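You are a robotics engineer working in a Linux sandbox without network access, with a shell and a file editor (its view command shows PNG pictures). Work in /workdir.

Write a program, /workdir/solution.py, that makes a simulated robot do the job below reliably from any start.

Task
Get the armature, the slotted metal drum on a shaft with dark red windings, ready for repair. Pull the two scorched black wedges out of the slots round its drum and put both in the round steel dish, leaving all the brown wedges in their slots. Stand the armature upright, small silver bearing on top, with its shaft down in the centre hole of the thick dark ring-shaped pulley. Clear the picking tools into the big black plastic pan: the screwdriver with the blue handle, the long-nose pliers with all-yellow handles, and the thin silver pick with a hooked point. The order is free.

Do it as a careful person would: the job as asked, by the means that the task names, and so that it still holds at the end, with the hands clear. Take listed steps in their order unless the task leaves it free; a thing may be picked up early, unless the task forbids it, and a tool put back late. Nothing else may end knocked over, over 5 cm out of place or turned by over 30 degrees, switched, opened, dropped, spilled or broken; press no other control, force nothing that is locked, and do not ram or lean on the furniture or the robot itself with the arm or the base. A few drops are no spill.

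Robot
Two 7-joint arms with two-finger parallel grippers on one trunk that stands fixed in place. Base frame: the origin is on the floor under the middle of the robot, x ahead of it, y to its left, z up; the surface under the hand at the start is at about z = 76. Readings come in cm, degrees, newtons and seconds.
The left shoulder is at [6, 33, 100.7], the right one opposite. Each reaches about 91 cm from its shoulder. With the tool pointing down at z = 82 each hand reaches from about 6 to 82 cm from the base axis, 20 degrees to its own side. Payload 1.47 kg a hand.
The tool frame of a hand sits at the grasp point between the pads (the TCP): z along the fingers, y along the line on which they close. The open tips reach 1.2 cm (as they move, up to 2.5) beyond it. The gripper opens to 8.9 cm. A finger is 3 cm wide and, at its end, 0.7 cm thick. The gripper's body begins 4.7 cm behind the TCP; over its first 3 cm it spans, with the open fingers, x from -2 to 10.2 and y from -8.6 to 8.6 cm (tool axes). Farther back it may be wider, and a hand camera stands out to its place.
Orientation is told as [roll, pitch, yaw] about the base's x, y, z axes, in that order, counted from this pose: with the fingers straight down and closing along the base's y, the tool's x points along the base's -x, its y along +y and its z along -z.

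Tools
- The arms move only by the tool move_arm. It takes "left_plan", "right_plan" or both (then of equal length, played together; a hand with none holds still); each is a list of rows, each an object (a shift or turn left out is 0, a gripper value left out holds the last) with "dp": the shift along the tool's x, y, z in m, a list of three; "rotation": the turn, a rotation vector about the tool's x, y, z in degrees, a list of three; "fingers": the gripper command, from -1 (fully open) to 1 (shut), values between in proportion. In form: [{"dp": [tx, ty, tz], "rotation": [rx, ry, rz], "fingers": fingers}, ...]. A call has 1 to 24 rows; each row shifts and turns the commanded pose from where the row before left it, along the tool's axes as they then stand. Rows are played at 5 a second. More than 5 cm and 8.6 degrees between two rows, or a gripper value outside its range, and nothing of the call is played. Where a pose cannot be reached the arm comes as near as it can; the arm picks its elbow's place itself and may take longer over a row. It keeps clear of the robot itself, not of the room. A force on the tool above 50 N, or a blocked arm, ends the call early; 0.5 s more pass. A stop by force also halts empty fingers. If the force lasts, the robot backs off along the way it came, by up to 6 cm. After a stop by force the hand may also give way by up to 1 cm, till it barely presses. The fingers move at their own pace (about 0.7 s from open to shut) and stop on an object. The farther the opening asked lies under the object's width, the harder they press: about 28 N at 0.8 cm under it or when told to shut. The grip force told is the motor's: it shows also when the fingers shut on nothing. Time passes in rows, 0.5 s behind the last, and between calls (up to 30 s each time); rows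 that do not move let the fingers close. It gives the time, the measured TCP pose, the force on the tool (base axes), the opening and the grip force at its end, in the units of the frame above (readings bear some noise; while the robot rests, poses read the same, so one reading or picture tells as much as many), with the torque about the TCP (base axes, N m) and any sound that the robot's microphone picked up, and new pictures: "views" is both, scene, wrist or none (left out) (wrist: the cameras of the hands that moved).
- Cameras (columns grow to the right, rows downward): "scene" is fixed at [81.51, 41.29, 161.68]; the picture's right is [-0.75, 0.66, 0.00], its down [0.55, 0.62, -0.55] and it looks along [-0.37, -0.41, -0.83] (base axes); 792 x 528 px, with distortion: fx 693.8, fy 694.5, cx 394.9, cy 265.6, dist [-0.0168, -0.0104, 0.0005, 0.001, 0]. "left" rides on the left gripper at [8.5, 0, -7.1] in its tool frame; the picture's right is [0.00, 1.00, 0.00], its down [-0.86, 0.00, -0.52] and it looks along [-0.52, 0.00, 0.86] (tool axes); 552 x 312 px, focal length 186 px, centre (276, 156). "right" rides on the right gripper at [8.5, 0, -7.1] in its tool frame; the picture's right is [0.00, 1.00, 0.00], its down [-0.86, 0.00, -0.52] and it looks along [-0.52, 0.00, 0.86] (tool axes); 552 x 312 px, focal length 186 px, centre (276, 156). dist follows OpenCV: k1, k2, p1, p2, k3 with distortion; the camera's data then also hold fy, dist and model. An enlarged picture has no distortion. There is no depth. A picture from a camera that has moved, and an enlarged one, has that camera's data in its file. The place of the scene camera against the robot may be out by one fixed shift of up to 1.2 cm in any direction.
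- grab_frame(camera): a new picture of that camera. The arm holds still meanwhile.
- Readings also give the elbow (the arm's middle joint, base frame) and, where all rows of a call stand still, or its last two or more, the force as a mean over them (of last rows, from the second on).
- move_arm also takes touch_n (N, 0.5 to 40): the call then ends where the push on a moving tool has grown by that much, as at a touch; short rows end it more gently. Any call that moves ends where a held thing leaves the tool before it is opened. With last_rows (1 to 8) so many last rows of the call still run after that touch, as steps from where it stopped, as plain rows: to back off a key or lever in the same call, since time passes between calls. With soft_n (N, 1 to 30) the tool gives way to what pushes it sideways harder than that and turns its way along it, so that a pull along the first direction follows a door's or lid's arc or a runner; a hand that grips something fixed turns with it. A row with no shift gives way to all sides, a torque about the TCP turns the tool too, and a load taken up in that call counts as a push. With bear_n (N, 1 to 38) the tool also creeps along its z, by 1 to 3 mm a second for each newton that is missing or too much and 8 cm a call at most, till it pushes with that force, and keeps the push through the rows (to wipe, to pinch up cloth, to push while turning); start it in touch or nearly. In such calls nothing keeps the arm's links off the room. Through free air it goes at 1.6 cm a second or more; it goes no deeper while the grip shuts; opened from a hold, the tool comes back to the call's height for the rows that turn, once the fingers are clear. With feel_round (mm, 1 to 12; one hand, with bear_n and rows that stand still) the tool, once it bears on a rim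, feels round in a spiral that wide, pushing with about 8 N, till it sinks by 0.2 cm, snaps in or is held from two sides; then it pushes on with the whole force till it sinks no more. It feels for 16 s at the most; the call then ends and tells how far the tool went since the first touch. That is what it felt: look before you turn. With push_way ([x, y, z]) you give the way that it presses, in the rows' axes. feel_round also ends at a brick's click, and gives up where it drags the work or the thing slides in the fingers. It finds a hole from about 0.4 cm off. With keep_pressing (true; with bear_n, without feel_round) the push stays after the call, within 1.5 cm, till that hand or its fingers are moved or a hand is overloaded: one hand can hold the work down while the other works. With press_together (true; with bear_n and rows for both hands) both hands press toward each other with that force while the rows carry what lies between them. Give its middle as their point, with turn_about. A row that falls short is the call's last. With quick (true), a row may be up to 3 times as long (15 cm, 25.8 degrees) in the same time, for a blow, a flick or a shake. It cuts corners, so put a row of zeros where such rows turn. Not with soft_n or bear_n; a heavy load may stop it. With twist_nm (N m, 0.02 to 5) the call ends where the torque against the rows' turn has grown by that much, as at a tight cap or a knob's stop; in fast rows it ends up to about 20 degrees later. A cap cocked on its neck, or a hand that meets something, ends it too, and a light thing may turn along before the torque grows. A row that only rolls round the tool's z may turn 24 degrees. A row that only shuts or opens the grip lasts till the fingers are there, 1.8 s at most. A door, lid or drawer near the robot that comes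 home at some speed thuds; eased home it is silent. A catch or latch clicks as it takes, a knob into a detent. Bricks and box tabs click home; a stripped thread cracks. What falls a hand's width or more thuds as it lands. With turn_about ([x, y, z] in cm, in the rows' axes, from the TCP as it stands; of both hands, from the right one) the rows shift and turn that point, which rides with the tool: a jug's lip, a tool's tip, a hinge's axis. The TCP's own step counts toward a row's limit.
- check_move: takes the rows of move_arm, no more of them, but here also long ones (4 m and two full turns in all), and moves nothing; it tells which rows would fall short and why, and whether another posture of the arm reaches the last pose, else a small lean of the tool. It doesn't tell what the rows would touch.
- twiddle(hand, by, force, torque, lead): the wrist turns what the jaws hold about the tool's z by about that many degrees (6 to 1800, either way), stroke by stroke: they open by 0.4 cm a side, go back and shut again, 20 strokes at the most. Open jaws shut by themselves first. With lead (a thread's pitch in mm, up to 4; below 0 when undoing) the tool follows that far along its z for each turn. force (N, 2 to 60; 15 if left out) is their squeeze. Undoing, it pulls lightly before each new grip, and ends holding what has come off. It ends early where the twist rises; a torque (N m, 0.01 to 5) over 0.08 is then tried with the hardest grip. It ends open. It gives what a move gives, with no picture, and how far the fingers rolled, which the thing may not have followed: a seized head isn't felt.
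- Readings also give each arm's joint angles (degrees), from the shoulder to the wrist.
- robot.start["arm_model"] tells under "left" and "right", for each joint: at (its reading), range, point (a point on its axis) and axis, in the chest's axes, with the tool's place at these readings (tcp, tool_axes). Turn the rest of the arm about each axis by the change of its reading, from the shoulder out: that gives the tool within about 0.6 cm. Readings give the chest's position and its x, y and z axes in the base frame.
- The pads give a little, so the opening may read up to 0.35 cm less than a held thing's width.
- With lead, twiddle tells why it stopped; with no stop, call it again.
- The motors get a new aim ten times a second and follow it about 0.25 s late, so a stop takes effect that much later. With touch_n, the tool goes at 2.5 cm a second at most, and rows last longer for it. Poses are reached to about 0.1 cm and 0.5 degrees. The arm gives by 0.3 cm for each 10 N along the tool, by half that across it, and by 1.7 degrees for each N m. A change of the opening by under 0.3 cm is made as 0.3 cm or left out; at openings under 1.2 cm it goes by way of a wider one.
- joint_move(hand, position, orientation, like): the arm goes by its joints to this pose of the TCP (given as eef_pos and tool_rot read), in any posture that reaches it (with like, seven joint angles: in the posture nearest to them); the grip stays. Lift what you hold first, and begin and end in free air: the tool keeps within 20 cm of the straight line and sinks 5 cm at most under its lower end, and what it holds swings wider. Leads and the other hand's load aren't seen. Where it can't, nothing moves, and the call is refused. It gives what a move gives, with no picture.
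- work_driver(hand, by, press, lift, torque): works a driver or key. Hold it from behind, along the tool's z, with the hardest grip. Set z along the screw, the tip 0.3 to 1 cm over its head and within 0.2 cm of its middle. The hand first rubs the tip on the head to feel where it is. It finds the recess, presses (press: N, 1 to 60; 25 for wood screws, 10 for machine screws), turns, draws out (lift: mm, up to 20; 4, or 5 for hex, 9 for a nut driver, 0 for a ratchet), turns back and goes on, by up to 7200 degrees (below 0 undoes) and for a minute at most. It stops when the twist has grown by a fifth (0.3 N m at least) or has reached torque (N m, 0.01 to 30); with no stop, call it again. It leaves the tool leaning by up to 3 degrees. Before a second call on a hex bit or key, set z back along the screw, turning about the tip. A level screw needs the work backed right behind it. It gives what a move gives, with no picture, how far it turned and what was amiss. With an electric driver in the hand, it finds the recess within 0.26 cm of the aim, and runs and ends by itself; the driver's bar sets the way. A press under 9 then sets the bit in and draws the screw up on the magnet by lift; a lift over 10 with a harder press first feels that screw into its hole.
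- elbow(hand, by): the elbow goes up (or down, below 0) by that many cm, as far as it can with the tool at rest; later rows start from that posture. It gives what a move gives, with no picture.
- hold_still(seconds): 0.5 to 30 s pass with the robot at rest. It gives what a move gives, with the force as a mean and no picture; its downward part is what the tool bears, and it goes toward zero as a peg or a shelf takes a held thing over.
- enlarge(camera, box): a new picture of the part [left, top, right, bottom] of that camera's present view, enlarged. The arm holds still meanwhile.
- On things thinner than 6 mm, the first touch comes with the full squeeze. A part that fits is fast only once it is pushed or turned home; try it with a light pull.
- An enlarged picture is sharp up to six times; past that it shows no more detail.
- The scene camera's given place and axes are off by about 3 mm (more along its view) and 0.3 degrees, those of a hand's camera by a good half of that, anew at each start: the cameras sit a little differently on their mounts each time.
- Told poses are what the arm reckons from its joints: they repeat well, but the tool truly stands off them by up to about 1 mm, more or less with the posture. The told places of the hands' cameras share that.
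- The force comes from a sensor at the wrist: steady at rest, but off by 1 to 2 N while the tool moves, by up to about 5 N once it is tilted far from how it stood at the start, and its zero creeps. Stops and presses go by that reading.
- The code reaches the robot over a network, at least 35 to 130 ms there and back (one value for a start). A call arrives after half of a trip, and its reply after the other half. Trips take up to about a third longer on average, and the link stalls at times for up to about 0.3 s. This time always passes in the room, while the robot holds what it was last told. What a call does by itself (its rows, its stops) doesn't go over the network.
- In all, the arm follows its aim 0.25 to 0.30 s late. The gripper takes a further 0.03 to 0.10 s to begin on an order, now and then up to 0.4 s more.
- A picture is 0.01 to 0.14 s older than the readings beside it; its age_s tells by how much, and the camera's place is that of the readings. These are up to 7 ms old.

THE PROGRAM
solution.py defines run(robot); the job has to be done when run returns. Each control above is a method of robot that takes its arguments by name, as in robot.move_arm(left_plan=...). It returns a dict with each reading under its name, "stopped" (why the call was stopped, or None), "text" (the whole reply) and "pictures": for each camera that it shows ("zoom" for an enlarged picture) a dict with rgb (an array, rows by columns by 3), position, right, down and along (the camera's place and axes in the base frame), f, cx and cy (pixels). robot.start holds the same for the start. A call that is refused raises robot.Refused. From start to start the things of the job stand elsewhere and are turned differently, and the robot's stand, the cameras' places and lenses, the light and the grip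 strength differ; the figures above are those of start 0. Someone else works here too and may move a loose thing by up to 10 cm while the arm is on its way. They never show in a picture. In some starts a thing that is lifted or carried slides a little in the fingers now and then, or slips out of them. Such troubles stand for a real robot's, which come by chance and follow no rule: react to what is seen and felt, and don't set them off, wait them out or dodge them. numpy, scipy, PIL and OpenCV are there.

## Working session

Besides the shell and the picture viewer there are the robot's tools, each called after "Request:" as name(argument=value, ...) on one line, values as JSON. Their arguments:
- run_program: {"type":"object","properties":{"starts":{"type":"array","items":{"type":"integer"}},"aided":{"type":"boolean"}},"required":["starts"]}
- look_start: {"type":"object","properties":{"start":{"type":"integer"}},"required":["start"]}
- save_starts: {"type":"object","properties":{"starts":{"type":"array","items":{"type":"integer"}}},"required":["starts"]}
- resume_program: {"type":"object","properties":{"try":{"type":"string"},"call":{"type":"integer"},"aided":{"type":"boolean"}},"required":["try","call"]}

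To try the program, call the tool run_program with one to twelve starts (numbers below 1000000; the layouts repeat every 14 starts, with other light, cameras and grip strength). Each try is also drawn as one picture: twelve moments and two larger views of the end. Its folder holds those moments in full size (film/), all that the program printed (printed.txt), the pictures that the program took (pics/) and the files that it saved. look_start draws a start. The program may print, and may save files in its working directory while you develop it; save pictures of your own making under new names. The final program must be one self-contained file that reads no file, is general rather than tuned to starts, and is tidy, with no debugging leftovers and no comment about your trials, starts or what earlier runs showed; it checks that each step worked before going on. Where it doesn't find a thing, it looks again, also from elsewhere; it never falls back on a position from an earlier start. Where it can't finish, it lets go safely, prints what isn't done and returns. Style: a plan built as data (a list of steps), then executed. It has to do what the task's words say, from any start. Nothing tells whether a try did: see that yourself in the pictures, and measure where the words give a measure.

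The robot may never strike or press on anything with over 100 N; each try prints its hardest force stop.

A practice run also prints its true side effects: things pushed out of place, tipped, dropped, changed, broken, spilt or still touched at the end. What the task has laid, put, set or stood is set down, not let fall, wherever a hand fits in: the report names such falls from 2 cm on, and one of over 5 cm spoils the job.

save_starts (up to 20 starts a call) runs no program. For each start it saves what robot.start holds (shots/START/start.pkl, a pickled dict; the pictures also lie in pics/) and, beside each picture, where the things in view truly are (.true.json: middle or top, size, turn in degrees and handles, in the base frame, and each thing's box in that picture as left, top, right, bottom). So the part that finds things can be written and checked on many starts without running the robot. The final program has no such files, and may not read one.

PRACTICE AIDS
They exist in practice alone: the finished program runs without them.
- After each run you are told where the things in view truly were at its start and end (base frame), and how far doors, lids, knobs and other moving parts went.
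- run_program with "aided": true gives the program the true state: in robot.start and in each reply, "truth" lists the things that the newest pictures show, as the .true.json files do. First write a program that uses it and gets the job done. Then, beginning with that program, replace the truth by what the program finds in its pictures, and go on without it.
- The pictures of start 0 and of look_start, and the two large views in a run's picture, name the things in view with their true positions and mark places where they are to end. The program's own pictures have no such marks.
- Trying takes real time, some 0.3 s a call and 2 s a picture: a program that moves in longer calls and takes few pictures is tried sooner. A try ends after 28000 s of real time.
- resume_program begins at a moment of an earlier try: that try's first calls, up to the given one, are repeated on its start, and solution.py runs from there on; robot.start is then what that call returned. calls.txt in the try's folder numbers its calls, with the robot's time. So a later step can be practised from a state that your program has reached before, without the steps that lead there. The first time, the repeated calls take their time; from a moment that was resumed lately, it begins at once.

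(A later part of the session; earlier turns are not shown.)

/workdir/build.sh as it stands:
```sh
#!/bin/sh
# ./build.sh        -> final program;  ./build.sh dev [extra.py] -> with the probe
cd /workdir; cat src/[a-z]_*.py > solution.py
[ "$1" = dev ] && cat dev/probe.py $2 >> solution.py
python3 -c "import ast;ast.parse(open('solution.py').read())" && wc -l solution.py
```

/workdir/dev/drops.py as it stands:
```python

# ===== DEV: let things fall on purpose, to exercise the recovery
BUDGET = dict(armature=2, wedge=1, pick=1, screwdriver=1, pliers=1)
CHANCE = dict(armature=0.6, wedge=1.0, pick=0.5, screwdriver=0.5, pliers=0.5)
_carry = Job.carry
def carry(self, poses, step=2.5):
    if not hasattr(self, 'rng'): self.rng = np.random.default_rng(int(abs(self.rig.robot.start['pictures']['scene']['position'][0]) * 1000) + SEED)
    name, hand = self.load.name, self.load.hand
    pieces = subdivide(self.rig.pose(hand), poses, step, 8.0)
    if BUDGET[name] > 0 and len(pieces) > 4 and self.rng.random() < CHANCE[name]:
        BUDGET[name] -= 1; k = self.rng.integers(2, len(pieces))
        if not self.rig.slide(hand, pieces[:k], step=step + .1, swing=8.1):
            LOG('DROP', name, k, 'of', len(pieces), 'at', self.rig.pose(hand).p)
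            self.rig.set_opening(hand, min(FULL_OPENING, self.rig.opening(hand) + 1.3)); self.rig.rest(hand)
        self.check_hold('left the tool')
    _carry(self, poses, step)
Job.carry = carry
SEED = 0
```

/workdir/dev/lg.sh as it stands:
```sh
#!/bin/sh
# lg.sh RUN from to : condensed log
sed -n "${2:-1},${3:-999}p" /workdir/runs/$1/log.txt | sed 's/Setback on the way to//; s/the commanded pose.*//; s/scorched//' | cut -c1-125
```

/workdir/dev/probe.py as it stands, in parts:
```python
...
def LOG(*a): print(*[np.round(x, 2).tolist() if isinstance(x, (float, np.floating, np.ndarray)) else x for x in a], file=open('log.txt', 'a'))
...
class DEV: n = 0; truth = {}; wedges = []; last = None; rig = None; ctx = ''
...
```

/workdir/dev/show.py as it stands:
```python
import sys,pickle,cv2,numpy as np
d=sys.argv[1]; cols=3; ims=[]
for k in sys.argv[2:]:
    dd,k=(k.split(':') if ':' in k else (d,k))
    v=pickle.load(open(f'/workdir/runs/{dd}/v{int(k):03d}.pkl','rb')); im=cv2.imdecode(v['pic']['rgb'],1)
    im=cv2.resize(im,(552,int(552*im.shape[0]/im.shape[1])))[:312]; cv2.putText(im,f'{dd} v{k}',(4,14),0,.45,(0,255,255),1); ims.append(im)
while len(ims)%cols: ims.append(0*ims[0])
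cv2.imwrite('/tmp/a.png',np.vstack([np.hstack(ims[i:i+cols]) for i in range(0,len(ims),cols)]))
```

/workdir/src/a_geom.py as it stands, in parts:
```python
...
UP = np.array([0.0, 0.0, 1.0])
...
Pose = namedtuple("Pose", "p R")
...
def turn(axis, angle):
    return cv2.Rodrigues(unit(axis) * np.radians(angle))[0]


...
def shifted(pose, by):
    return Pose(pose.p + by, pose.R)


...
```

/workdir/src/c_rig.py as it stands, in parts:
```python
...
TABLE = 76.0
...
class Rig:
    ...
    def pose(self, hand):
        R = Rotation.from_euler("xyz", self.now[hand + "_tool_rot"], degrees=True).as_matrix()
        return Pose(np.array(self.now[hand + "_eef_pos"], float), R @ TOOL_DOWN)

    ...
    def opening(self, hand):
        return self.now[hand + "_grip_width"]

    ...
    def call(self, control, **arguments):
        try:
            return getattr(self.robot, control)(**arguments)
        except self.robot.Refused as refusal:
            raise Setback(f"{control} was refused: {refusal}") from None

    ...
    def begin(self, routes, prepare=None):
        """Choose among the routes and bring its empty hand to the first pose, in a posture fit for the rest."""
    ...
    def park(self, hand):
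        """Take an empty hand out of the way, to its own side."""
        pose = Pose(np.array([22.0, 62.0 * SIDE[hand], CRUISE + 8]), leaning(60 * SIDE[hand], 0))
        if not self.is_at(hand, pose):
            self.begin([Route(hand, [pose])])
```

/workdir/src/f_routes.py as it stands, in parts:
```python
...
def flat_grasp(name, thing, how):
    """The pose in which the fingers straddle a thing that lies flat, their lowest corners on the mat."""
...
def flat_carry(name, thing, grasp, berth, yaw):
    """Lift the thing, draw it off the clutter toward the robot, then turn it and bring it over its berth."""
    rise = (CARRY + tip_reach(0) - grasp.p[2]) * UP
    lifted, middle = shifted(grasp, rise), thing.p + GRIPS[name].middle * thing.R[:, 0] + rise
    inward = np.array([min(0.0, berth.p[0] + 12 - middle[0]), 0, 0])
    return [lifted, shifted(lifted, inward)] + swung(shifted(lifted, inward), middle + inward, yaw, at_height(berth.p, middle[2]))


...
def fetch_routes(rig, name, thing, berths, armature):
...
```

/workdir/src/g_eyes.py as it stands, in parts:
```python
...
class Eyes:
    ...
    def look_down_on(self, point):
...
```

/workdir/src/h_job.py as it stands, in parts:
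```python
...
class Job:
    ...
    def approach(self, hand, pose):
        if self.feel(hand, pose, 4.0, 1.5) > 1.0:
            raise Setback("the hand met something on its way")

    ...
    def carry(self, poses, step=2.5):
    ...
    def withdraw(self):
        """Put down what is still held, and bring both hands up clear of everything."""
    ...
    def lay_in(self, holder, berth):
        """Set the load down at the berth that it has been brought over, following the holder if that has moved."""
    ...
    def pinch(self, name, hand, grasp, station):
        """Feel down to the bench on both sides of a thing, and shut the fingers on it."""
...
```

```bash
cd /workdir; sed -e 's/^BUDGET = .*/BUDGET = dict(armature=0, wedge=3, pick=0, screwdriver=0, pliers=3)/' -e 's/^CHANCE = .*/CHANCE = dict(wedge=1.0, pliers=1.0)/' -e 's/k = self.rng.integers(2, len(pieces))/k = self.rng.integers(len(pieces) \/\/ 3, len(pieces) - 2)/' -e 's/len(pieces) > 4/len(pieces) > 6/' dev/drops.py > dev/drops2.py; echo "TRIES = 9; PASSES = 1" >> dev/drops2.py; ./build.sh dev dev/drops2.py
```

```text
1862 solution.py
```

Request:
run_program(starts=[77,62,85], aided=true)

```text
start 77: the program ran to its end; ended at 1336 s after 665 calls; force stops 0; side effects: wedge was dropped, not set down; scorched slot wedge was let fall 8 cm into its place; picture: runs/020_start77/film.png
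truly, at the start (base frame, cm): scorched slot wedge middle [64.1, 0.1, 83.7], turned -132.0 degrees; steel parts dish middle [38.5, -24.5, 78.1], turned -83.0 degrees; scorched slot wedge middle [61.6, 2.0, 83.3], turned -132.0 degrees; armature middle [62.7, 0.2, 80.2], turned -132.0 degrees; pulley bore top [75.2, 3.1, 76.8], turned -90.0 degrees; screwdriver middle [67.0, -20.1, 77.8], turned 17.0 degrees; drain pan middle [30.8, 20.9, 78.9], turned -163.0 degrees; long nose pliers middle [69.5, -24.1, 77.0], turned 14.0 degrees; hook pick middle [59.7, 6.9, 76.9], turned -32.0 degrees; compressor shaft middle [57.6, 20.4, 87.8], turned to -0.0 degrees (shut 0.0, open 360.0); compressor middle [58.0, 21.1, 82.0], turned -90.0 degrees; socket wrench middle [53.4, 10.0, 76.8], turned 4.0 degrees; armature bearing middle [60.4, -2.4, 82.9], turned to -0.0 degrees (shut 0.0, open 360.0); slot wedge middle [64.2, 1.8, 82.9], turned -132.0 degrees; cold chisel middle [62.9, 13.3, 77.0], turned 1.0 degrees; wire scrap middle [54.5, -1.6, 76.6], turned -82.0 degrees
truly, at the end (base frame, cm): scorched slot wedge middle [71.6, 2.0, 83.7], turned 27.0 degrees; steel parts dish middle [38.4, -24.5, 78.1], turned -84.0 degrees; scorched slot wedge middle [47.7, -18.5, 76.1], turned -46.0 degrees; armature middle [75.0, 2.6, 82.3], turned 27.0 degrees; screwdriver middle [30.8, 22.7, 77.7], turned 28.0 degrees; drain pan middle [30.9, 20.7, 78.9], turned -163.0 degrees; long nose pliers middle [34.2, 17.8, 76.9], turned 16.0 degrees; hook pick middle [29.8, 25.1, 76.8], turned 16.0 degrees
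truly, parts that move: compressor shaft turns from 0 (shut) to 360 (open) degrees: -0 at the start, -0 to -0 on the way, -0 at the end; armature bearing turns from 0 (shut) to 360 (open) degrees: -0 at the start, -0.1 to -0 on the way, -0.1 at the end; long nose pliers handle turns from 0 (shut) to 32 (open) degrees: 0 at the start, 0 to 4.3 on the way, 0 at the end; puller tip slides from -50 (shut) to 20 (open) mm: -0 at the start, -0 to -0 on the way, -0 at the end; puller right jaw turns from -8 (shut) to 30 (open) degrees: -0 at the start, -0 to -0 on the way, -0 at the end; pulley bearing turns from 0 (shut) to 360 (open) degrees: -0 at the start, -0 to -0 on the way, -0 at the end; puller left jaw turns from -8 (shut) to 30 (open) degrees: -0 at the start, -0 to -0 on the way, -0 at the end; puller screw turns from 0 (shut) to 360 (open) degrees: -0 at the start, -0 to -0 on the way, -0 at the end
k on the way to 'one scorched wedge lies in the dish': the wedge slipped out of the fingers.
Setback on the way to 'one scorched wedge lies in the dish': the fingers closed to 0.00 cm, not on something 0.3 cm wide.
Setback on the way to 'one scorched wedge lies in the dish': the fingers closed to 0.00 cm, not on something 0.3 cm wide.
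Setback on the way to 'one scorched wedge lies in the dish': the wedge slipped out of the fingers.
Setback on the way to 'one scorched wedge lies in the dish': the fingers closed to 0.00 cm, not on something 0.3 cm wide.
Setback on the way to 'one scorched wedge lies in the dish': the fingers closed to 0.00 cm, not on something 0.3 cm wide.
Setback on the way to 'one scorched wedge lies in the dish': the wedge slipped out of the fingers.
Setback on the way to 'one scorched wedge lies in the dish': the fingers closed to 0.00 cm, not on something 0.3 cm wide.
Setback on the way to 'one scorched wedge lies in the dish': the fingers did not get down beside the wedge.
Setback on the way to 'both scorched wedges lie in the dish': the fingers closed to 0.00 cm, not on something 0.3 cm wide.
Setback on the way to 'both scorched wedges lie in the dish': the fingers did not get down beside the wedge.
Setback on the way to 'both scorched wedges lie in the dish': the fingers closed to 0.00 cm, not on something 0.3 cm wide.
Setback on the way to 'both scorched wedges lie in the dish': the wedge slipped out of the fingers.
Setback on the way to 'both scorched wedges lie in the dish': the fingers closed to 0.00 cm, not on something 0.3 cm wide.
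Setback on the way to 'both scorched wedges lie in the dish': the fingers closed to 0.00 cm, not on something 0.3 cm wide.
Setback on the way to 'both scorched wedges lie in the dish': the fingers closed to 0.00 cm, not on something 0.3 cm wide.
Setback on the way to 'both scorched wedges lie in the dish': the wedge slipped out of the fingers.
Setback on the way to 'both scorched wedges lie in the dish': the wedge slipped out of the fingers.
Setback on the way to 'the pliers lie in the pan': the pliers slipped out of the fingers.
Setback on the way to 'the pliers lie in the pan': the fingers closed to 4.55 cm, not on something 3.8 cm wide.
Setback on the way to 'the pliers lie in the pan': the pliers slipped out of the fingers.
Setback on the way to 'the pliers lie in the pan': the pliers slipped out of the fingers.
Not done: one scorched wedge lies in the dish; both scorched wedges lie in the dish.

start 62: the program ran to its end; ended at 738 s after 441 calls; force stops 0; side effects: wedge was dropped, not set down; wedge was dropped, not set down; scorched slot wedge was let fall 8 cm into its place; scorched slot wedge was let fall 7 cm into its place; picture: runs/020_start62/film.png
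truly, at the start (base frame, cm): scorched slot wedge middle [64.1, 5.1, 83.7], turned -132.0 degrees; steel parts dish middle [36.8, -12.0, 78.1], turned 7.0 degrees; scorched slot wedge middle [61.6, 7.0, 83.3], turned -132.0 degrees; armature middle [62.7, 5.2, 80.2], turned -132.0 degrees; pulley bore top [75.2, 8.1, 76.8], turned -90.0 degrees; screwdriver middle [67.0, -15.1, 77.8], turned 17.0 degrees; drain pan middle [33.5, 12.3, 78.9], turned -80.0 degrees; long nose pliers middle [69.5, -19.1, 77.0], turned 14.0 degrees; hook pick middle [59.7, 11.9, 76.9], turned -32.0 degrees; compressor shaft middle [57.6, 25.4, 87.8], turned to -0.0 degrees (shut 0.0, open 360.0); armature bearing middle [60.4, 2.6, 82.9], turned to -0.0 degrees (shut 0.0, open 360.0); long nose pliers handle middle [68.2, -17.8, 77.0], turned to 0.0 degrees (shut 0.0, open 32.0); deep socket middle [64.2, -4.5, 77.3], turned -129.0 degrees; socket wrench middle [53.4, 15.0, 76.8], turned 4.0 degrees; extension bar middle [61.4, -0.6, 77.0], turned -164.0 degrees; compressor middle [58.0, 26.1, 82.0], turned -90.0 degrees
truly, at the end (base frame, cm): steel parts dish middle [36.8, -12.0, 78.1], turned 7.0 degrees; scorched slot wedge middle [63.1, -4.0, 77.4], turned 31.0 degrees; armature middle [75.5, 7.6, 82.3], turned 24.0 degrees; pulley bore top [75.2, 8.1, 76.8], turned -90.0 degrees; screwdriver middle [31.8, 12.3, 77.7], turned 100.0 degrees; drain pan middle [33.3, 12.3, 78.9], turned -80.0 degrees; long nose pliers middle [39.4, 9.5, 76.9], turned 87.0 degrees; hook pick middle [29.6, 11.5, 76.8], turned -80.0 degrees
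truly, parts that move: compressor shaft turns from 0 (shut) to 360 (open) degrees: -0 at the start, -0 to -0 on the way, -0 at the end; armature bearing turns from 0 (shut) to 360 (open) degrees: -0 at the start, -0.7 to 5.9 on the way, 5.9 at the end; long nose pliers handle turns from 0 (shut) to 32 (open) degrees: 0 at the start, 0 to 1.9 on the way, 0.1 at the end; puller tip slides from -50 (shut) to 20 (open) mm: -0 at the start, -0 to -0 on the way, -0 at the end; puller right jaw turns from -8 (shut) to 30 (open) degrees: -0 at the start, -0 to -0 on the way, -0 at the end; pulley bearing turns from 0 (shut) to 360 (open) degrees: -0 at the start, -0 to -0 on the way, 0 at the end; puller left jaw turns from -8 (shut) to 30 (open) degrees: -0 at the start, -0 to -0 on the way, -0 at the end; puller screw turns from 0 (shut) to 360 (open) degrees: -0 at the start, -0 to -0 on the way, -0 at the end
Setback on the way to 'one scorched wedge lies in the dish': the wedge slipped out of the fingers.
Setback on the way to 'one scorched wedge lies in the dish': the wedge slipped out of the fingers.
Setback on the way to 'one scorched wedge lies in the dish': a wedge is nowhere to be seen.
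Setback on the way to 'one scorched wedge lies in the dish': a wedge is nowhere to be seen.
Setback on the way to 'one scorched wedge lies in the dish': a wedge is nowhere to be seen.
Setback on the way to 'both scorched wedges lie in the dish': a wedge is nowhere to be seen.
Setback on the way to 'both scorched wedges lie in the dish': a wedge is nowhere to be seen.
Setback on the way to 'both scorched wedges lie in the dish': a wedge is nowhere to be seen.
Setback on the way to 'the pliers lie in the pan': the pliers slipped out of the fingers.
Setback on the way to 'the pliers lie in the pan': the pliers slipped out of the fingers.
Setback on the way to 'the pliers lie in the pan': the pliers slipped out of the fingers.
Not done: one scorched wedge lies in the dish; both scorched wedges lie in the dish.

start 85: the program ran to its end; ended at 928 s after 454 calls; force stops 1, the hardest at 50 N; side effects: wedge was dropped, not set down; scorched slot wedge was let fall 6 cm into its place; picture: runs/020_start85/film.png
truly, at the start (base frame, cm): scorched slot wedge middle [64.1, 0.1, 83.7], turned -132.0 degrees; steel parts dish middle [31.1, -40.3, 78.1], turned -18.0 degrees; scorched slot wedge middle [61.6, 2.0, 83.3], turned -132.0 degrees; armature middle [62.7, 0.2, 80.2], turned -132.0 degrees; pulley bore top [75.2, 3.1, 76.8], turned -90.0 degrees; screwdriver middle [67.0, -20.1, 77.8], turned 17.0 degrees; drain pan middle [30.7, -9.6, 78.9], turned -2.0 degrees; long nose pliers middle [69.5, -24.1, 77.0], turned 14.0 degrees; hook pick middle [59.7, 6.9, 76.9], turned -32.0 degrees; compressor shaft middle [57.6, 20.4, 87.8], turned to -0.0 degrees (shut 0.0, open 360.0); armature bearing middle [60.4, -2.4, 82.9], turned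 to -0.0 degrees (shut 0.0, open 360.0); socket wrench middle [53.4, 10.0, 76.8], turned 4.0 degrees; compressor middle [58.0, 21.1, 82.0], turned -90.0 degrees; extension bar middle [61.4, -5.6, 77.0], turned -164.0 degrees; deep socket middle [64.2, -9.5, 77.3], turned -129.0 degrees; long nose pliers handle middle [68.2, -22.8, 77.0], turned to 0.0 degrees (shut 0.0, open 32.0)
truly, at the end (base frame, cm): steel parts dish middle [31.1, -40.3, 78.1], turned -18.0 degrees; scorched slot wedge middle [35.2, -38.7, 77.5], turned -101.0 degrees; armature middle [75.2, 3.6, 82.3], turned 35.0 degrees; screwdriver middle [31.4, -8.3, 77.7], turned 176.0 degrees; drain pan middle [30.7, -9.6, 78.9], turned -2.0 degrees; long nose pliers middle [29.2, -13.3, 76.9], turned 177.0 degrees; hook pick middle [31.0, -5.0, 76.8], turned -1.0 degrees
truly, parts that move: compressor shaft turns from 0 (shut) to 360 (open) degrees: -0 at the start, -0 to -0 on the way, -0 at the end; armature bearing turns from 0 (shut) to 360 (open) degrees: -0 at the start, -6.8 to -0 on the way, -6.7 at the end; long nose pliers handle turns from 0 (shut) to 32 (open) degrees: 0 at the start, 0 to 0.2 on the way, 0 at the end; puller tip slides from -50 (shut) to 20 (open) mm: -0 at the start, -0 to -0 on the way, -0 at the end; puller right jaw turns from -8 (shut) to 30 (open) degrees: -0 at the start, -0 to -0 on the way, -0 at the end; pulley bearing turns from 0 (shut) to 360 (open) degrees: -0 at the start, -0 to -0 on the way, 0 at the end; puller left jaw turns from -8 (shut) to 30 (open) degrees: -0 at the start, -0 to -0 on the way, -0 at the end; puller screw turns from 0 (shut) to 360 (open) degrees: -0 at the start, -0 to -0 on the way, -0 at the end
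Setback on the way to 'the armature stands upright in the pulley': the armature slid in the fingers instead of coming up.
Setback on the way to 'one scorched wedge lies in the dish': the wedge slipped out of the fingers.
Setback on the way to 'one scorched wedge lies in the dish': the wedge slipped out of the fingers.
Setback on the way to 'one scorched wedge lies in the dish': the wedge slipped out of the fingers.
Setback on the way to 'the pliers lie in the pan': the pliers slipped out of the fingers.
Setback on the way to 'the pliers lie in the pan': the pliers slipped out of the fingers.
Setback on the way to 'the pliers lie in the pan': the fingers closed to 0.00 cm, not on something 3.8 cm wide.
Setback on the way to 'the pliers lie in the pan': the fingers closed to 0.00 cm, not on something 3.8 cm wide.
Setback on the way to 'the pliers lie in the pan': the pliers slipped out of the fingers.
The job is done.
```

```bash
cd /workdir; dev/lg.sh 020_start77 | grep -v "dish 0\.\|wedges true" | awk '/DROP wedge/{f=1} f{print; n++} n>85{exit}' | sed 's/true \[\[71.6, 2.0, 83.7\], /T /' | cut -c1-100
```

```text
DROP wedge 10 of 18 at [55.29, -16.39, 86.45]
  rest [0.4, -0.7, -0.1]
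PRINT  'one  wedge lies in the dish': the wedge slipped out of the fingers.
  v31 wedges (0.95, [57.0, -14.3]) T [57.0, -14.3, 76.7]]
  v32 wedges (0.95, [57.0, -14.3]) T [57.0, -14.3, 76.7]]
ROUTE wedge left (0, 180, 0, -7) t 218
  v33 wedges (0.92, [57.3, -14.3]) T [57.0, -14.3, 76.7]]
  feel left 0.92 z 79.02
PRINT  'one  wedge lies in the dish': the fingers closed to 0.00 cm, not on something 0.3 cm wide.
  REFUSED joint_move was refused: it found no way there; nothing moved
  v36 wedges (0.96, [57.1, -14.5]) T [57.2, -14.4, 76.6]]
  v37 wedges (0.96, [57.1, -14.5]) T [57.2, -14.4, 76.6]]
ROUTE wedge left (0, 0, 0, -8) t 265
  v38 wedges (0.94, [57.3, -14.3]) T [57.2, -14.4, 76.6]]
  feel left 0.93 z 79.03
PRINT  'one  wedge lies in the dish': the fingers closed to 0.00 cm, not on something 0.3 cm wide.
  v41 wedges (0.94, [57.1, -14.5]) T [57.1, -14.4, 76.6]]
  v42 wedges (0.94, [57.1, -14.5]) T [57.1, -14.4, 76.6]]
ROUTE wedge left (0, 180, 10, -9) t 311
  v43 wedges (0.94, [57.4, -14.5]) T [57.1, -14.4, 76.6]]
  feel left 0.93 z 79.25
  clasp left 0.17 N 23.5
DROP wedge 4 of 13 at [55.16, -14.37, 86.38]
  rest [-0.2, -0.2, 0.0]
PRINT  'one  wedge lies in the dish': the wedge slipped out of the fingers.
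  v46 wedges (0.92, [53.2, -16.2]) T [53.3, -16.1, 76.1]]
  v47 wedges (0.92, [53.2, -16.2]) T [53.3, -16.1, 76.1]]
ROUTE wedge left (0, 0, 10, 19) t 362
  v48 wedges (0.84, [53.3, -16.4]) T [53.3, -16.1, 76.1]]
  feel left 0.95 z 79.27
PRINT  'one  wedge lies in the dish': the fingers closed to 0.00 cm, not on something 0.3 cm wide.
  v51 wedges (0.92, [53.2, -16.2]) T [53.3, -16.1, 76.1]]
  v52 wedges (0.92, [53.2, -16.2]) T [53.3, -16.1, 76.1]]
ROUTE wedge right (0, 180, 10, 64) t 407
  v53 wedges (0.95, [53.3, -16.1]) T [53.3, -16.1, 76.1]]
  feel right 0.59 z 78.9
PRINT  'one  wedge lies in the dish': the fingers closed to 0.00 cm, not on something 0.3 cm wide.
  v56 wedges (0.93, [53.2, -16.2]) T [53.3, -16.1, 76.1]]
  v57 wedges (0.92, [53.2, -16.3]) T [53.3, -16.1, 76.1]]
ROUTE wedge left (0, 180, 18, -26) t 448
  v58 wedges (0.94, [53.6, -15.9]) T [53.3, -16.1, 76.1]]
  feel left 0.41 z 78.85
  clasp left 0.4 N 25.2
DROP wedge 7 of 13 at [48.29, -17.63, 86.46]
  rest [-0.1, 0.1, 0.2]
PRINT  'one  wedge lies in the dish': the wedge slipped out of the fingers.
  v61 wedges (0.99, [46.3, -18.7]) T [46.5, -18.6, 76.1]]
  v62 wedges (0.99, [46.3, -18.7]) T [46.5, -18.6, 76.1]]
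ROUTE wedge left (0, 0, 18, 21) t 495
  v63 wedges (0.96, [46.5, -18.9]) T [46.5, -18.6, 76.1]]
  feel left 0.43 z 78.87
PRINT  'one  wedge lies in the dish': the fingers closed to 0.00 cm, not on something 0.3 cm wide.
  v66 wedges (0.99, [46.1, -19.7]) T [46.2, -19.5, 76.1]]
  v67 wedges (0.99, [46.1, -19.7]) T [46.2, -19.5, 76.1]]
ROUTE wedge right (0, 180, 0, -3) t 537
  v70 wedges (0.97, [46.3, -20.3]) T [46.2, -19.5, 76.1]]
  feel right 0.27 z 82.74
  feel right 4.64 z 82.74
PRINT  'one  wedge lies in the dish': the fingers did not get down beside the wedge.
  v73 wedges (0.99, [46.1, -19.6]) T [46.2, -19.5, 76.1]]
  v74 wedges (0.98, [46.1, -19.6]) T [46.2, -19.5, 76.1]]
ROUTE wedge left (1, 180, 0, -3) t 573
  v77 wedges (0.98, [46.3, -20.3]) T [46.2, -19.5, 76.1]]
  feel left 0.42 z 78.52
PRINT  'both  wedges lie in the dish': the fingers closed to 0.00 cm, not on something 0.3 cm wide.
  v78 wedges (0.99, [46.2, -19.8]) T [46.3, -19.7, 76.1]]
  v79 wedges (0.98, [46.2, -19.8]) T [46.3, -19.7, 76.1]]
ROUTE wedge right (0, 0, 10, 85) t 613
  v80 wedges (1.0, [46.4, -19.7]) T [46.3, -19.7, 76.1]]
  feel right 2.45 z 80.77
PRINT  'both  wedges lie in the dish': the fingers did not get down beside the wedge.
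  v81 wedges (0.98, [46.3, -19.8]) T [46.3, -19.7, 76.1]]
  v82 wedges (0.99, [46.4, -19.8]) T [46.3, -19.7, 76.1]]
ROUTE wedge right (0, 0, 0, -5) t 635
  v83 wedges (1.0, [46.4, -19.6]) T [46.3, -19.7, 76.1]]
  feel right 0.42 z 78.52
PRINT  'both  wedges lie in the dish': the fingers closed to 0.00 cm, not on something 0.3 cm wide.
  v84 wedges (0.99, [46.2, -19.8]) T [46.3, -19.7, 76.1]]
  v85 wedges (0.98, [46.2, -19.8]) T [46.3, -19.7, 76.1]]
ROUTE wedge right (0, 180, 18, -5) t 669
  v86 wedges (0.77, [46.4, -19.5]) T [46.3, -19.7, 76.1]]
  feel right 0.45 z 78.88
  clasp right 0.33 N 24.3
  STOP stopped in row 7 (right hand): the held thing left the tool; 
PRINT  'both  wedges lie in the dish': the wedge slipped out of the fingers.
  v87 wedges (1.0, [47.1, -18.4]) T [47.3, -18.2, 76.1]]
```

```bash
cd /workdir; dev/lg.sh 020_start85 | grep -v "dish 0\.\|wedges\|signs" | cut -c1-110 | awk '/ROUTE armature/{f=1} f{print; n++} n>16{exit}'; echo ...; dev/lg.sh 020_start85 | grep -v "dish 0\.\|wedges\|signs" | cut -c1-110 | awk '/ROUTE pliers/{f=1} f{print}'; grep -n "STOP" runs/020_start85/log.txt
```

```text
ROUTE armature left (0, 45, True, 0, 161) t 65
  v14 armature_at 0.63 err [0.32, 0.06, -0.5] 1.5
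  rest [-0.2, -0.3, 0.1]
  clasp left 7.57 N 28.4
  rest [1.9, -1.5, 2.5]
PRINT  'the armature stands upright in the pulley': the armature slid in the fingers instead of coming up.
  feel left 3.92 z 81.42
  v15 armature 0.57 err [0.12, 0.15, -0.39] 1.4
  v16 armature_at 0.55 err [0.18, 0.18, -0.5] 1.8
ROUTE armature right (0, 45, True, 0, 164) t 103
  v18 armature_at 0.62 err [0.1, 0.11, -0.36] 1.5
  rest [-0.5, 0.1, -0.2]
  clasp right 7.57 N 27.9
  rest [-0.4, 0.2, -5.2]
   ~ armature [62.9, 0.3, 80.2] -134.0 -> [63.5, 0.0, 85.0] 30.0 1
  v19 pulley 0.88 err [0.05, -0.11] 0
  v20 armature_at 0.79 err [0.02, -0.23, 0.2] 2.2
...
ROUTE pliers right (1, 0, 0, -16) t 566
  v75 pliers 0.79 err [-0.39, -0.21] 1
  feel right 0.89 z 78.98
  clasp right 2.32 N 27.9
DROP pliers 6 of 20 at [64.26, -22.94, 86.37]
  rest [-0.3, 0.2, -0.2]
PRINT  'the pliers lie in the pan': the pliers slipped out of the fingers.
   ~ long nose pliers [69.5, -24.1, 77.0] 14.0 -> [62.1, -24.3, 77.0] 7.0 0
  v76 pliers 0.77 err [-0.07, -0.04] 2
ROUTE pliers right (0, 0, 0, -10) t 604
  v77 pliers 0.84 err [-0.07, -0.04] 1
  feel right 0.91 z 78.77
  clasp right 3.96 N 27.6
DROP pliers 14 of 18 at [38.47, -19.0, 86.5]
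  rest [-0.1, 0.0, -0.3]
PRINT  'the pliers lie in the pan': the pliers slipped out of the fingers.
   ~ long nose pliers [62.1, -24.3, 77.0] 7.0 -> [38.0, -23.4, 76.5] 15.0 180
  v78 pliers 0.39 err [-0.06, 0.71] -20
  v80 pliers 0.87 err [0.27, -1.4] 0
  v81 pan 0.77 err [0.19, -0.26] 1
ROUTE pliers left (0, 0, 0, -16) t 667
  v82 pliers 0.84 err [0.49, -1.18] 0
  feel left 0.4 z 78.27
PRINT  'the pliers lie in the pan': the fingers closed to 0.00 cm, not on something 3.8 cm wide.
   ~ long nose pliers [38.0, -23.4, 76.5] 15.0 -> [29.3, -28.5, 76.5] 100.0 180
  v83 pliers 0.11 err [16.96, 15.03] -26
  v85 pliers 0.77 err [1.45, 0.08] 0
  v86 pan 0.78 err [0.41, -0.26] 1
ROUTE pliers left (0, 180, 10, 79) t 723
  v87 pliers 0.53 err [1.56, 0.19] -1
  v89 pliers 0.53 err [1.56, 0.19] 0
  v90 pliers 0.44 err [1.39, 0.95] 0
  v91 pliers 0.22 err [-0.11, 7.75] 71
  v92 pliers 0.63 err [1.67, 1.08] 1
  v94 pliers 0.63 err [1.67, 1.08] 1
  v95 pliers 0.63 err [1.72, 1.06] 2
  v96 pliers 0.39 err [0.45, -8.92] -173
  feel left 0.36 z 78.46
  STOP stopped in row 2 (left hand): the force on the tool passed its limit at 50 N (the readings
PRINT  'the pliers lie in the pan': the fingers closed to 0.00 cm, not on something 3.8 cm wide.
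   ~ long nose pliers [29.3, -28.5, 76.5] 100.0 -> [29.2, -29.1, 76.5] 85.0 180
  v97 pliers 0.75 err [1.53, 0.03] -1
  v98 pan 0.8 err [-0.03, -0.03] 0
ROUTE pliers left (0, 180, 0, 94) t 797
  v99 pliers 0.38 err [1.53, -0.3] -1
  v101 pliers 0.38 err [1.53, -0.3] -1
  v102 pliers 0.32 err [1.09, 19.92] 98
  v103 pliers 0.27 err [0.86, -6.97] 179
  v104 pliers 0.55 err [3.09, 1.14] -10
  v106 pliers 0.55 err [3.09, 1.03] -10
  v107 pliers 0.54 err [2.93, 1.02] -9
  v108 pliers 0.38 err [-2.25, -9.08] -170
  feel left 0.39 z 78.28
  clasp left 3.52 N 28.0
  STOP stopped in row 6 (left hand): the held thing left the tool; 
PRINT  'the pliers lie in the pan': the pliers slipped out of the fingers.
  v109 pliers 0.85 err [-0.91, 1.02] -1
  v111 pliers 0.87 err [-0.91, 0.91] 0
  v112 pan 0.81 err [-0.03, -0.03] 0
ROUTE pliers left (0, 0, 10, -53) t 878
  v113 pliers 0.85 err [-1.25, 0.57] 0
  feel left 0.4 z 78.5
  clasp left 3.8 N 27.6
   ~ long nose pliers [28.8, -29.0, 76.5] -129.0 -> [29.1, -12.9, 84.3] 177.0 180
  v114 pan 0.72 err [-0.48, -0.26] 1
  lower pliers high by 0.2
   ~ long nose pliers [29.1, -12.9, 84.3] 177.0 -> [29.2, -13.3, 76.9] 177.0 180
  v115 pliers 0.82 err [0.19, 1.33] 0
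  v116 pan 0.81 err [0.41, -0.18] 1
  v117 armature 0.72 err [0.09, 0.18, -0.06] 1.1
  v118 pulley's rim 0.63 at [75.29, 3.26, 80.1]
PRINT The job is done.
154:  STOP stopped in row 2 (left hand): the force on the tool passed its limit at 50 N (the readings
170:  STOP stopped in row 6 (left hand): the held thing left the tool; the commanded pose is now the 
```

```bash
cd /workdir; python3 dev/show.py 020_start85 82 85 87 92 97 99
```

```text
(no output)
```

View /tmp/a.png

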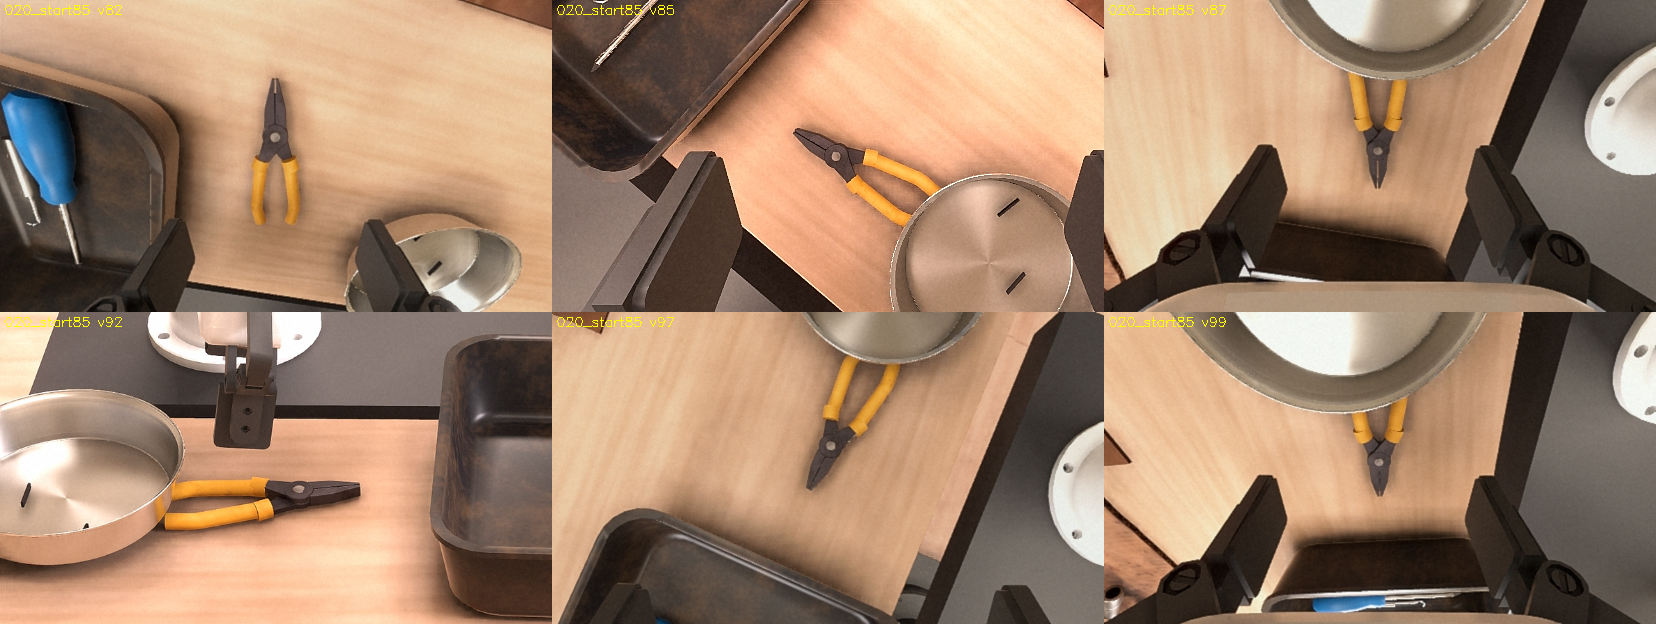

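```bash
cd /workdir; for r in runs/01[2-7]_*/ runs/020*/; do n=$(basename $r); [ -f $r/log.txt ] || continue; echo "== $n"; dev/lg.sh $n | awk '/ROUTE pliers/{f=1} /ROUTE (armature|pull|wedge|pick|screw)/{f=0} f' | grep "ROUTE\|feel\|clasp\|STOP\|DROP\|PRINT\|~ long\|lower" | sed "s/'the pliers lie in the pan': //; s/long nose pliers//; s/stopped in //; s/the held thing //" | cut -c1-75 | tr '\n' '|' | tr -s ' ' | cut -c1-900; echo; done 2>/dev/null | grep -v "^$" | grep -B1 ROUTE
```

```text
== 012_start0
ROUTE pliers right (0, 0, 0, -11) t 673| feel right 0.76 z 78.81| clasp right 4.0| ~ [69.5, -19.1, 77.0] 14.0 -> [31.0, 13.1, 84.6] 3.0 0| lower pliers 7.58 of 8.4| ~ [31.0, 13.1, 84.6] 3.0 -> [30.6, 12.8, 76.9] 2.0 0|PRINT Not done: both wedges lie in the dish.|
== 012_start10
ROUTE pliers right (0, 0, 10, -13) t 505| feel right 0.77 z 79.04| clasp right 3.96| lower pliers 8.1 of 8.8| ~ [74.5, -14.1, 77.0] 14.0 -> [40.3, -0.7, 76.5] 1.0 0|ROUTE pliers left (0, 0, 0, -51) t 552| feel left 0.21 z 78.24| clasp left 3.83| ~ [40.3, -0.7, 76.5] 1.0 -> [38.8, 40.9, 83.9] -51.0 0| lower pliers 6.65 of 8.4| ~ [38.8, 40.9, 83.9] -51.0 -> [38.9, 42.0, 76.9] -50.0 0|PRINT Not done: one wedge lies in the dish; both scorched wedges lie in th|
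== 012_start3
ROUTE pliers right (0, 0, 0, 78) t 1941| feel right 0.74 z 78.79| clasp right 3.92| ~ [69.5, -29.1, 77.0] 14.0 -> [37.3, 26.1, 84.6] 90.0 1| lower pliers 6.89 of 8.4| ~ [37.3, 26.1, 84.6] 90.0 -> [37.9, 25.6, 76.9] 90.0 0|PRINT 'the armature still stands in the pulley': the armature is nowhere t|PRINT 'the armature still stands in the pulley': the armature is nowhere t|PRINT 'the armature still stands in the pulley': the armature is nowhere t|PRINT 'the armature still stands in the pulley': the armature is nowhere t|PRINT 'the armature still stands in the pulley': the armature is nowhere t|PRINT 'the armature still stands in the pulley': the armature is nowhere t|PRINT Not done: the armature stands upright in the pulley; one wedge lies |
== 012_start5
ROUTE pliers right (0, 0, 0, -88) t 624| feel right 0.79 z 78.84| clasp right 3.94| ~ [74.5, -19.1, 77.0] 14.0 -> [36.7, -5.3, 84.5] -74.0 0| lower pliers 7.03 of 8.4| ~ [36.7, -5.3, 84.5] -74.0 -> [37.2, -4.7, 76.9] -76.0 0|PRINT Not done: both wedges lie in the dish.|
== 013_start0
ROUTE pliers right (0, 0, 0, -11) t 436| feel right 0.76 z 78.81| clasp right 4.0| ~ [69.5, -19.1, 77.0] 14.0 -> [30.2, 12.6, 84.4] 2.0 7| lower pliers high by -0.01| ~ [30.2, 12.6, 84.4] 2.0 -> [30.2, 12.4, 76.9] 2.0 0|PRINT The job is done.|
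== 013_start10
ROUTE pliers right (0, 0, 10, -13) t 741| feel right 0.77 z 79.04| clasp right 3.96| lower pliers high by 0.33| ~ [74.5, -14.1, 77.0] 14.0 -> [40.2, -0.9, 76.5] -1.0 0|ROUTE pliers left (0, 0, 0, -48) t 788| feel left 0.2 z 78.24| clasp left 3.89| STOP row 11 (left hand): left the tool; |PRINT the pliers slipped out of the fingers.| ~ [40.2, -0.9, 76.5] -1.0 -> [36.7, 3.7, 76.5] -9.0 0|ROUTE pliers left (0, 180, 0, 132) t 822| feel left 0.2 z 78.24| clasp left 3.93| ~ [36.7, 3.7, 76.5] -9.0 -> [37.7, 44.0, 84.6] 129.0 3| lower pliers high by -0.11| ~ [37.7, 44.0, 84.6] 129.0 -> [38.0, 44.2, 76.9] 128.0 0|PRINT 'the armature still stands in the pulley': the armature is nowhere t|PRINT 'the armature still stands in the pulley': the armature is nowhere t|PRINT 'the armature still stands in the pulley': the armature is nowhere t|PRINT Not done: both wedges lie in the dish; the armature still
== 013_start3
ROUTE pliers right (0, 0, 0, 78) t 421| feel right 0.74 z 78.78| clasp right 3.92| ~ [69.5, -29.1, 77.0] 14.0 -> [37.4, 26.4, 84.4] 92.0 0| lower pliers high by 0.64| ~ [37.4, 26.4, 84.4] 92.0 -> [37.6, 26.4, 76.9] 91.0 0|PRINT The job is done.|
== 014_start21
ROUTE pliers right (0, 0, 0, 2) t 802| feel right 0.74 z 78.79| clasp right 3.97| ~ [69.5, -24.1, 77.0] 14.0 -> [33.7, 18.0, 84.6] 16.0 3| lower pliers high by -0.14| ~ [33.7, 18.0, 84.6] 16.0 -> [33.8, 17.8, 76.9] 15.0 0|PRINT The job is done.|
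== 014_start24
ROUTE pliers right (0, 0, 10, -15) t 1013| feel right 0.69 z 78.96| clasp right 3.92| lower pliers high by 0.08| ~ [74.5, -14.1, 77.0] 14.0 -> [40.0, -0.7, 76.5] 0.0 0|ROUTE pliers left (0, 0, 0, -51) t 1058| feel left 0.18 z 84.89| feel left 0.26 z 78.3| clasp left 3.88| ~ [40.0, -0.7, 76.5] 0.0 -> [41.8, 37.3, 84.5] -53.0 0| lower pliers high by 1.77| ~ [41.8, 37.3, 84.5] -53.0 -> [41.6, 37.6, 79.7] -53.0 28|PRINT Not done: the screwdriver lies in the pan.|
== 014_start30
ROUTE pliers right (0, 0, 0, 39) t 757| feel right 0.73 z 78.78| clasp right 3.96| ~ [69.5, -19.1, 77.0] 14.0 -> [35.2, 24.6, 84.3] 52.0 2| lower pliers high by 0.14| ~ [35.2, 24.6, 84.3] 52.0 -> [35.2, 24.6, 76.9] 52.0 0|PRINT Not done: both wedges lie in the dish.|
== 014_start39
ROUTE pliers right (0, 0, 0, -75) t 518| feel right 0.76 z 78.79| clasp right 4.0| STOP row 6 (right hand): left the tool; |PRINT the pliers slipped out of the fingers.| ~ [74.5, -24.1, 77.0] 14.0 -> [72.9, -24.1, 77.0] 15.0 0|ROUTE pliers right (0, 0, 10, -73) t 549| feel right 0.76 z 79.03| clasp right 4.0| STOP row 5 (right hand): left the tool; |PRINT the pliers slipped out of the fingers.| ~ [72.9, -24.1, 77.0] 15.0 -> [71.8, -24.5, 77.0] 17.0 0|ROUTE pliers right (0, 0, 0, -77) t 579| feel right 0.17 z 84.78| feel right 1.75 z 79.8|PRINT the fingers did not get down beside the pliers.| ~ [71.8, -24.5, 77.0] 17.0 -> [72.6, -17.8, 77.0] 75.0 0|ROUTE pliers right (0, 180, 0, 40) t 605| feel right 0.76 z 78.81|PRINT the fingers closed to 4.40 cm, not on something 3.8 cm wide.|ROUTE pliers right (0, 180, 10, 48) t 636| feel right 0.76 z 79.03|PRINT the fingers closed to 4.40 cm, not on 
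--
== 017_start24
ROUTE pliers right (0, 0, 10, -15) t 639| feel right 0.68 z 78.95| clasp right 3.88 N 26.7| lower pliers high by 0.2| ~ [74.5, -14.1, 77.0] 14.0 -> [40.0, -0.6, 76.5] -1.0 0|ROUTE pliers left (0, 0, 0, -49) t 680| feel left 0.26 z 78.29| clasp left 3.88 N 27.0| ~ [40.0, -0.6, 76.5] -1.0 -> [38.7, 40.9, 84.5] -50.0 0| lower pliers high by 0.07| ~ [38.7, 40.9, 84.5] -50.0 -> [38.9, 41.0, 76.9] -50.0 0|PRINT The job is done.|
== 017_start39
ROUTE pliers right (0, 0, 0, -75) t 739| feel right 0.17 z 85.04| feel right 0.78 z 78.83| clasp right 4.04 N 24.1| ~ [74.5, -24.1, 77.0] 14.0 -> [37.6, -8.6, 84.5] -59.0 0| lower pliers high by 0.68| ~ [37.6, -8.6, 84.5] -59.0 -> [37.7, -8.6, 76.9] -59.0 0|PRINT The job is done.|
== 017_start62
ROUTE pliers right (0, 0, 0, 86) t 655| feel right 0.74 z 78.79| clasp right 3.88 N 28.4| ~ [69.5, -19.1, 77.0] 14.0 -> [36.2, 14.6, 84.4] 99.0 0| lower pliers high by 0.04| ~ [36.2, 14.6, 84.4] 99.0 -> [36.6, 14.7, 76.9] 98.0 0|
== 017_start77
ROUTE pliers right (0, 0, 0, 3) t 821| feel right 0.75 z 78.8| clasp right 3.99 N 28.2|DROP pliers 26 of 32 at [36.78, 4.28, 86.52]|PRINT the pliers slipped out of the fingers.| ~ [69.5, -24.1, 77.0] 14.0 -> [39.6, 1.4, 76.5] 40.0 180|PRINT the pliers is nowhere to be seen.|PRINT the pliers is nowhere to be seen.|
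== 020_start62
ROUTE pliers right (0, 0, 0, 86) t 531| feel right 0.92 z 78.8| clasp right 3.88 N 28.0|DROP pliers 19 of 28 at [42.25, -5.69, 86.45]|PRINT the pliers slipped out of the fingers.| ~ [69.5, -19.1, 77.0] 14.0 -> [45.7, -3.2, 78.6] 53.0 22|ROUTE pliers left (0, 180, 0, 49) t 602| feel left 0.41 z 78.12| clasp left 3.71 N 27.7|DROP pliers 6 of 13 at [44.04, -0.84, 86.46]|PRINT the pliers slipped out of the fingers.| ~ [45.7, -3.2, 78.6] 53.0 -> [44.8, -1.0, 76.5] 62.0 0|ROUTE pliers right (0, 180, 0, 39) t 674| feel right 0.41 z 78.29| clasp right 4.08 N 27.7|DROP pliers 10 of 13 at [38.97, 7.47, 86.49]|PRINT the pliers slipped out of the fingers.| ~ [44.8, -1.0, 76.5] 62.0 -> [39.4, 9.5, 76.9] 87.0 0|PRINT Not done: one wedge lies in the dish; both scorched wedges lie in th|
== 020_start77
ROUTE pliers right (0, 0, 0, 2) t 1047| feel right 0.91 z 78.79| clasp right 3.99 N 28.2|DROP pliers 15 of 32 at [43.93, -21.36, 86.43]|PRINT the pliers slipped out of the fingers.| ~ [69.5, -24.1, 77.0] 14.0 -> [49.8, -22.6, 79.1] 8.0 21|ROUTE pliers right (0, 0, 10, 10) t 1097| feel right 0.81 z 78.73|PRINT the fingers closed to 4.55 cm, not on something 3.8 cm wide.|ROUTE pliers right (0, 0, 0, 11) t 1137| feel right 0.58 z 78.28| clasp right 3.93 N 20.9|DROP pliers 17 of 23 at [36.92, 4.07, 86.56]|PRINT the pliers slipped out of the fingers.| ~ [49.9, -22.5, 79.0] 6.0 -> [37.5, 8.6, 76.5] 5.0 180|ROUTE pliers right (0, 180, 0, 11) t 1219| feel right 0.4 z 78.28| clasp right 3.93 N 27.4|DROP pliers 5 of 10 at [36.61, 7.91, 86.51]|PRINT the pliers slipped out of the fingers.| ~ [37.5, 8.6, 76.5] 5.0 -> [38.4, 2.7, 76.5] 37.0 0|ROUTE pliers right (0, 0, 18, -21) t 1281| feel right 0.42 
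== 020_start85
ROUTE pliers right (1, 0, 0, -16) t 566| feel right 0.89 z 78.98| clasp right 2.32 N 27.9|DROP pliers 6 of 20 at [64.26, -22.94, 86.37]|PRINT the pliers slipped out of the fingers.| ~ [69.5, -24.1, 77.0] 14.0 -> [62.1, -24.3, 77.0] 7.0 0|ROUTE pliers right (0, 0, 0, -10) t 604| feel right 0.91 z 78.77| clasp right 3.96 N 27.6|DROP pliers 14 of 18 at [38.47, -19.0, 86.5]|PRINT the pliers slipped out of the fingers.| ~ [62.1, -24.3, 77.0] 7.0 -> [38.0, -23.4, 76.5] 15.0 180|ROUTE pliers left (0, 0, 0, -16) t 667| feel left 0.4 z 78.27|PRINT the fingers closed to 0.00 cm, not on something 3.8 cm wide.| ~ [38.0, -23.4, 76.5] 15.0 -> [29.3, -28.5, 76.5] 100.0 180|ROUTE pliers left (0, 180, 10, 79) t 723| feel left 0.36 z 78.46| STOP row 2 (left hand): the force on the tool passed its limit at 50 N (t|PRINT the fingers closed to 0.00 cm, not on something 3.8 cm wide.| ~ [29.3, -28.5, 76.5] 100
```

```bash
cd /workdir; cat > dev/stress.py <<'E'

def run(robot):
    job = Job(robot); rig, eyes = job.rig, job.eyes
    rng = np.random.default_rng(1)
    def truth():
        rig.call('grab_frame', camera='scene'); rig.call('grab_frame', camera='right')
        return DEV.truth['long nose pliers']
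    def pose_of(t):
        c = np.array(t['centre'], float); R = turn(UP, t['yaw'])
        return Pose(c + R @ [2.23, 0.68 if t['tilt'] < 90 else -0.68, 0.1], R)
    rig.park('left'); eyes.look_down_on(np.array([69, -22, 77.]))
    spot = np.array([46., -22., TABLE])
    for k in range(14):
        try:
            thing = pose_of(truth()); station = 0 if k % 3 < 2 else 1
            places = [Pose(spot, turn(UP, rng.uniform(-40, 40)))]
            routes = [r for r in fetch_routes(rig, 'pliers', thing, places, None) if r.hand == 'right' and r.detail.station == station and r.detail.lean == 0]
            route = job.begin('p%d' % k, routes); how = route.detail; hand = 'right'
            job.approach(hand, route.poses[1])
            job.pinch('pliers', hand, flat_grasp('pliers', thing, how), how.station)
            g = rig.pose(hand); t0 = truth()
            job.carry(flat_carry('pliers', thing, g, places[0], how.yaw))
            for j in range(2):
                job.carry([shifted(rig.pose(hand), [0, 12, 0]), rig.pose(hand)])
                t1 = truth(); h = rig.pose(hand)
                LOG('   in hand', (np.array(t1['centre']) - h.p) @ h.R - (np.array(t0['centre']) - g.p) @ g.R, t1['tilt'], rig.opening(hand))
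            job.lay_in(None, places[0])
        except Setback as e: LOG('FAIL', str(e))
        with suppress(Setback): job.withdraw()
E
./build.sh dev dev/stress.py
```

```text
1872 solution.py
```

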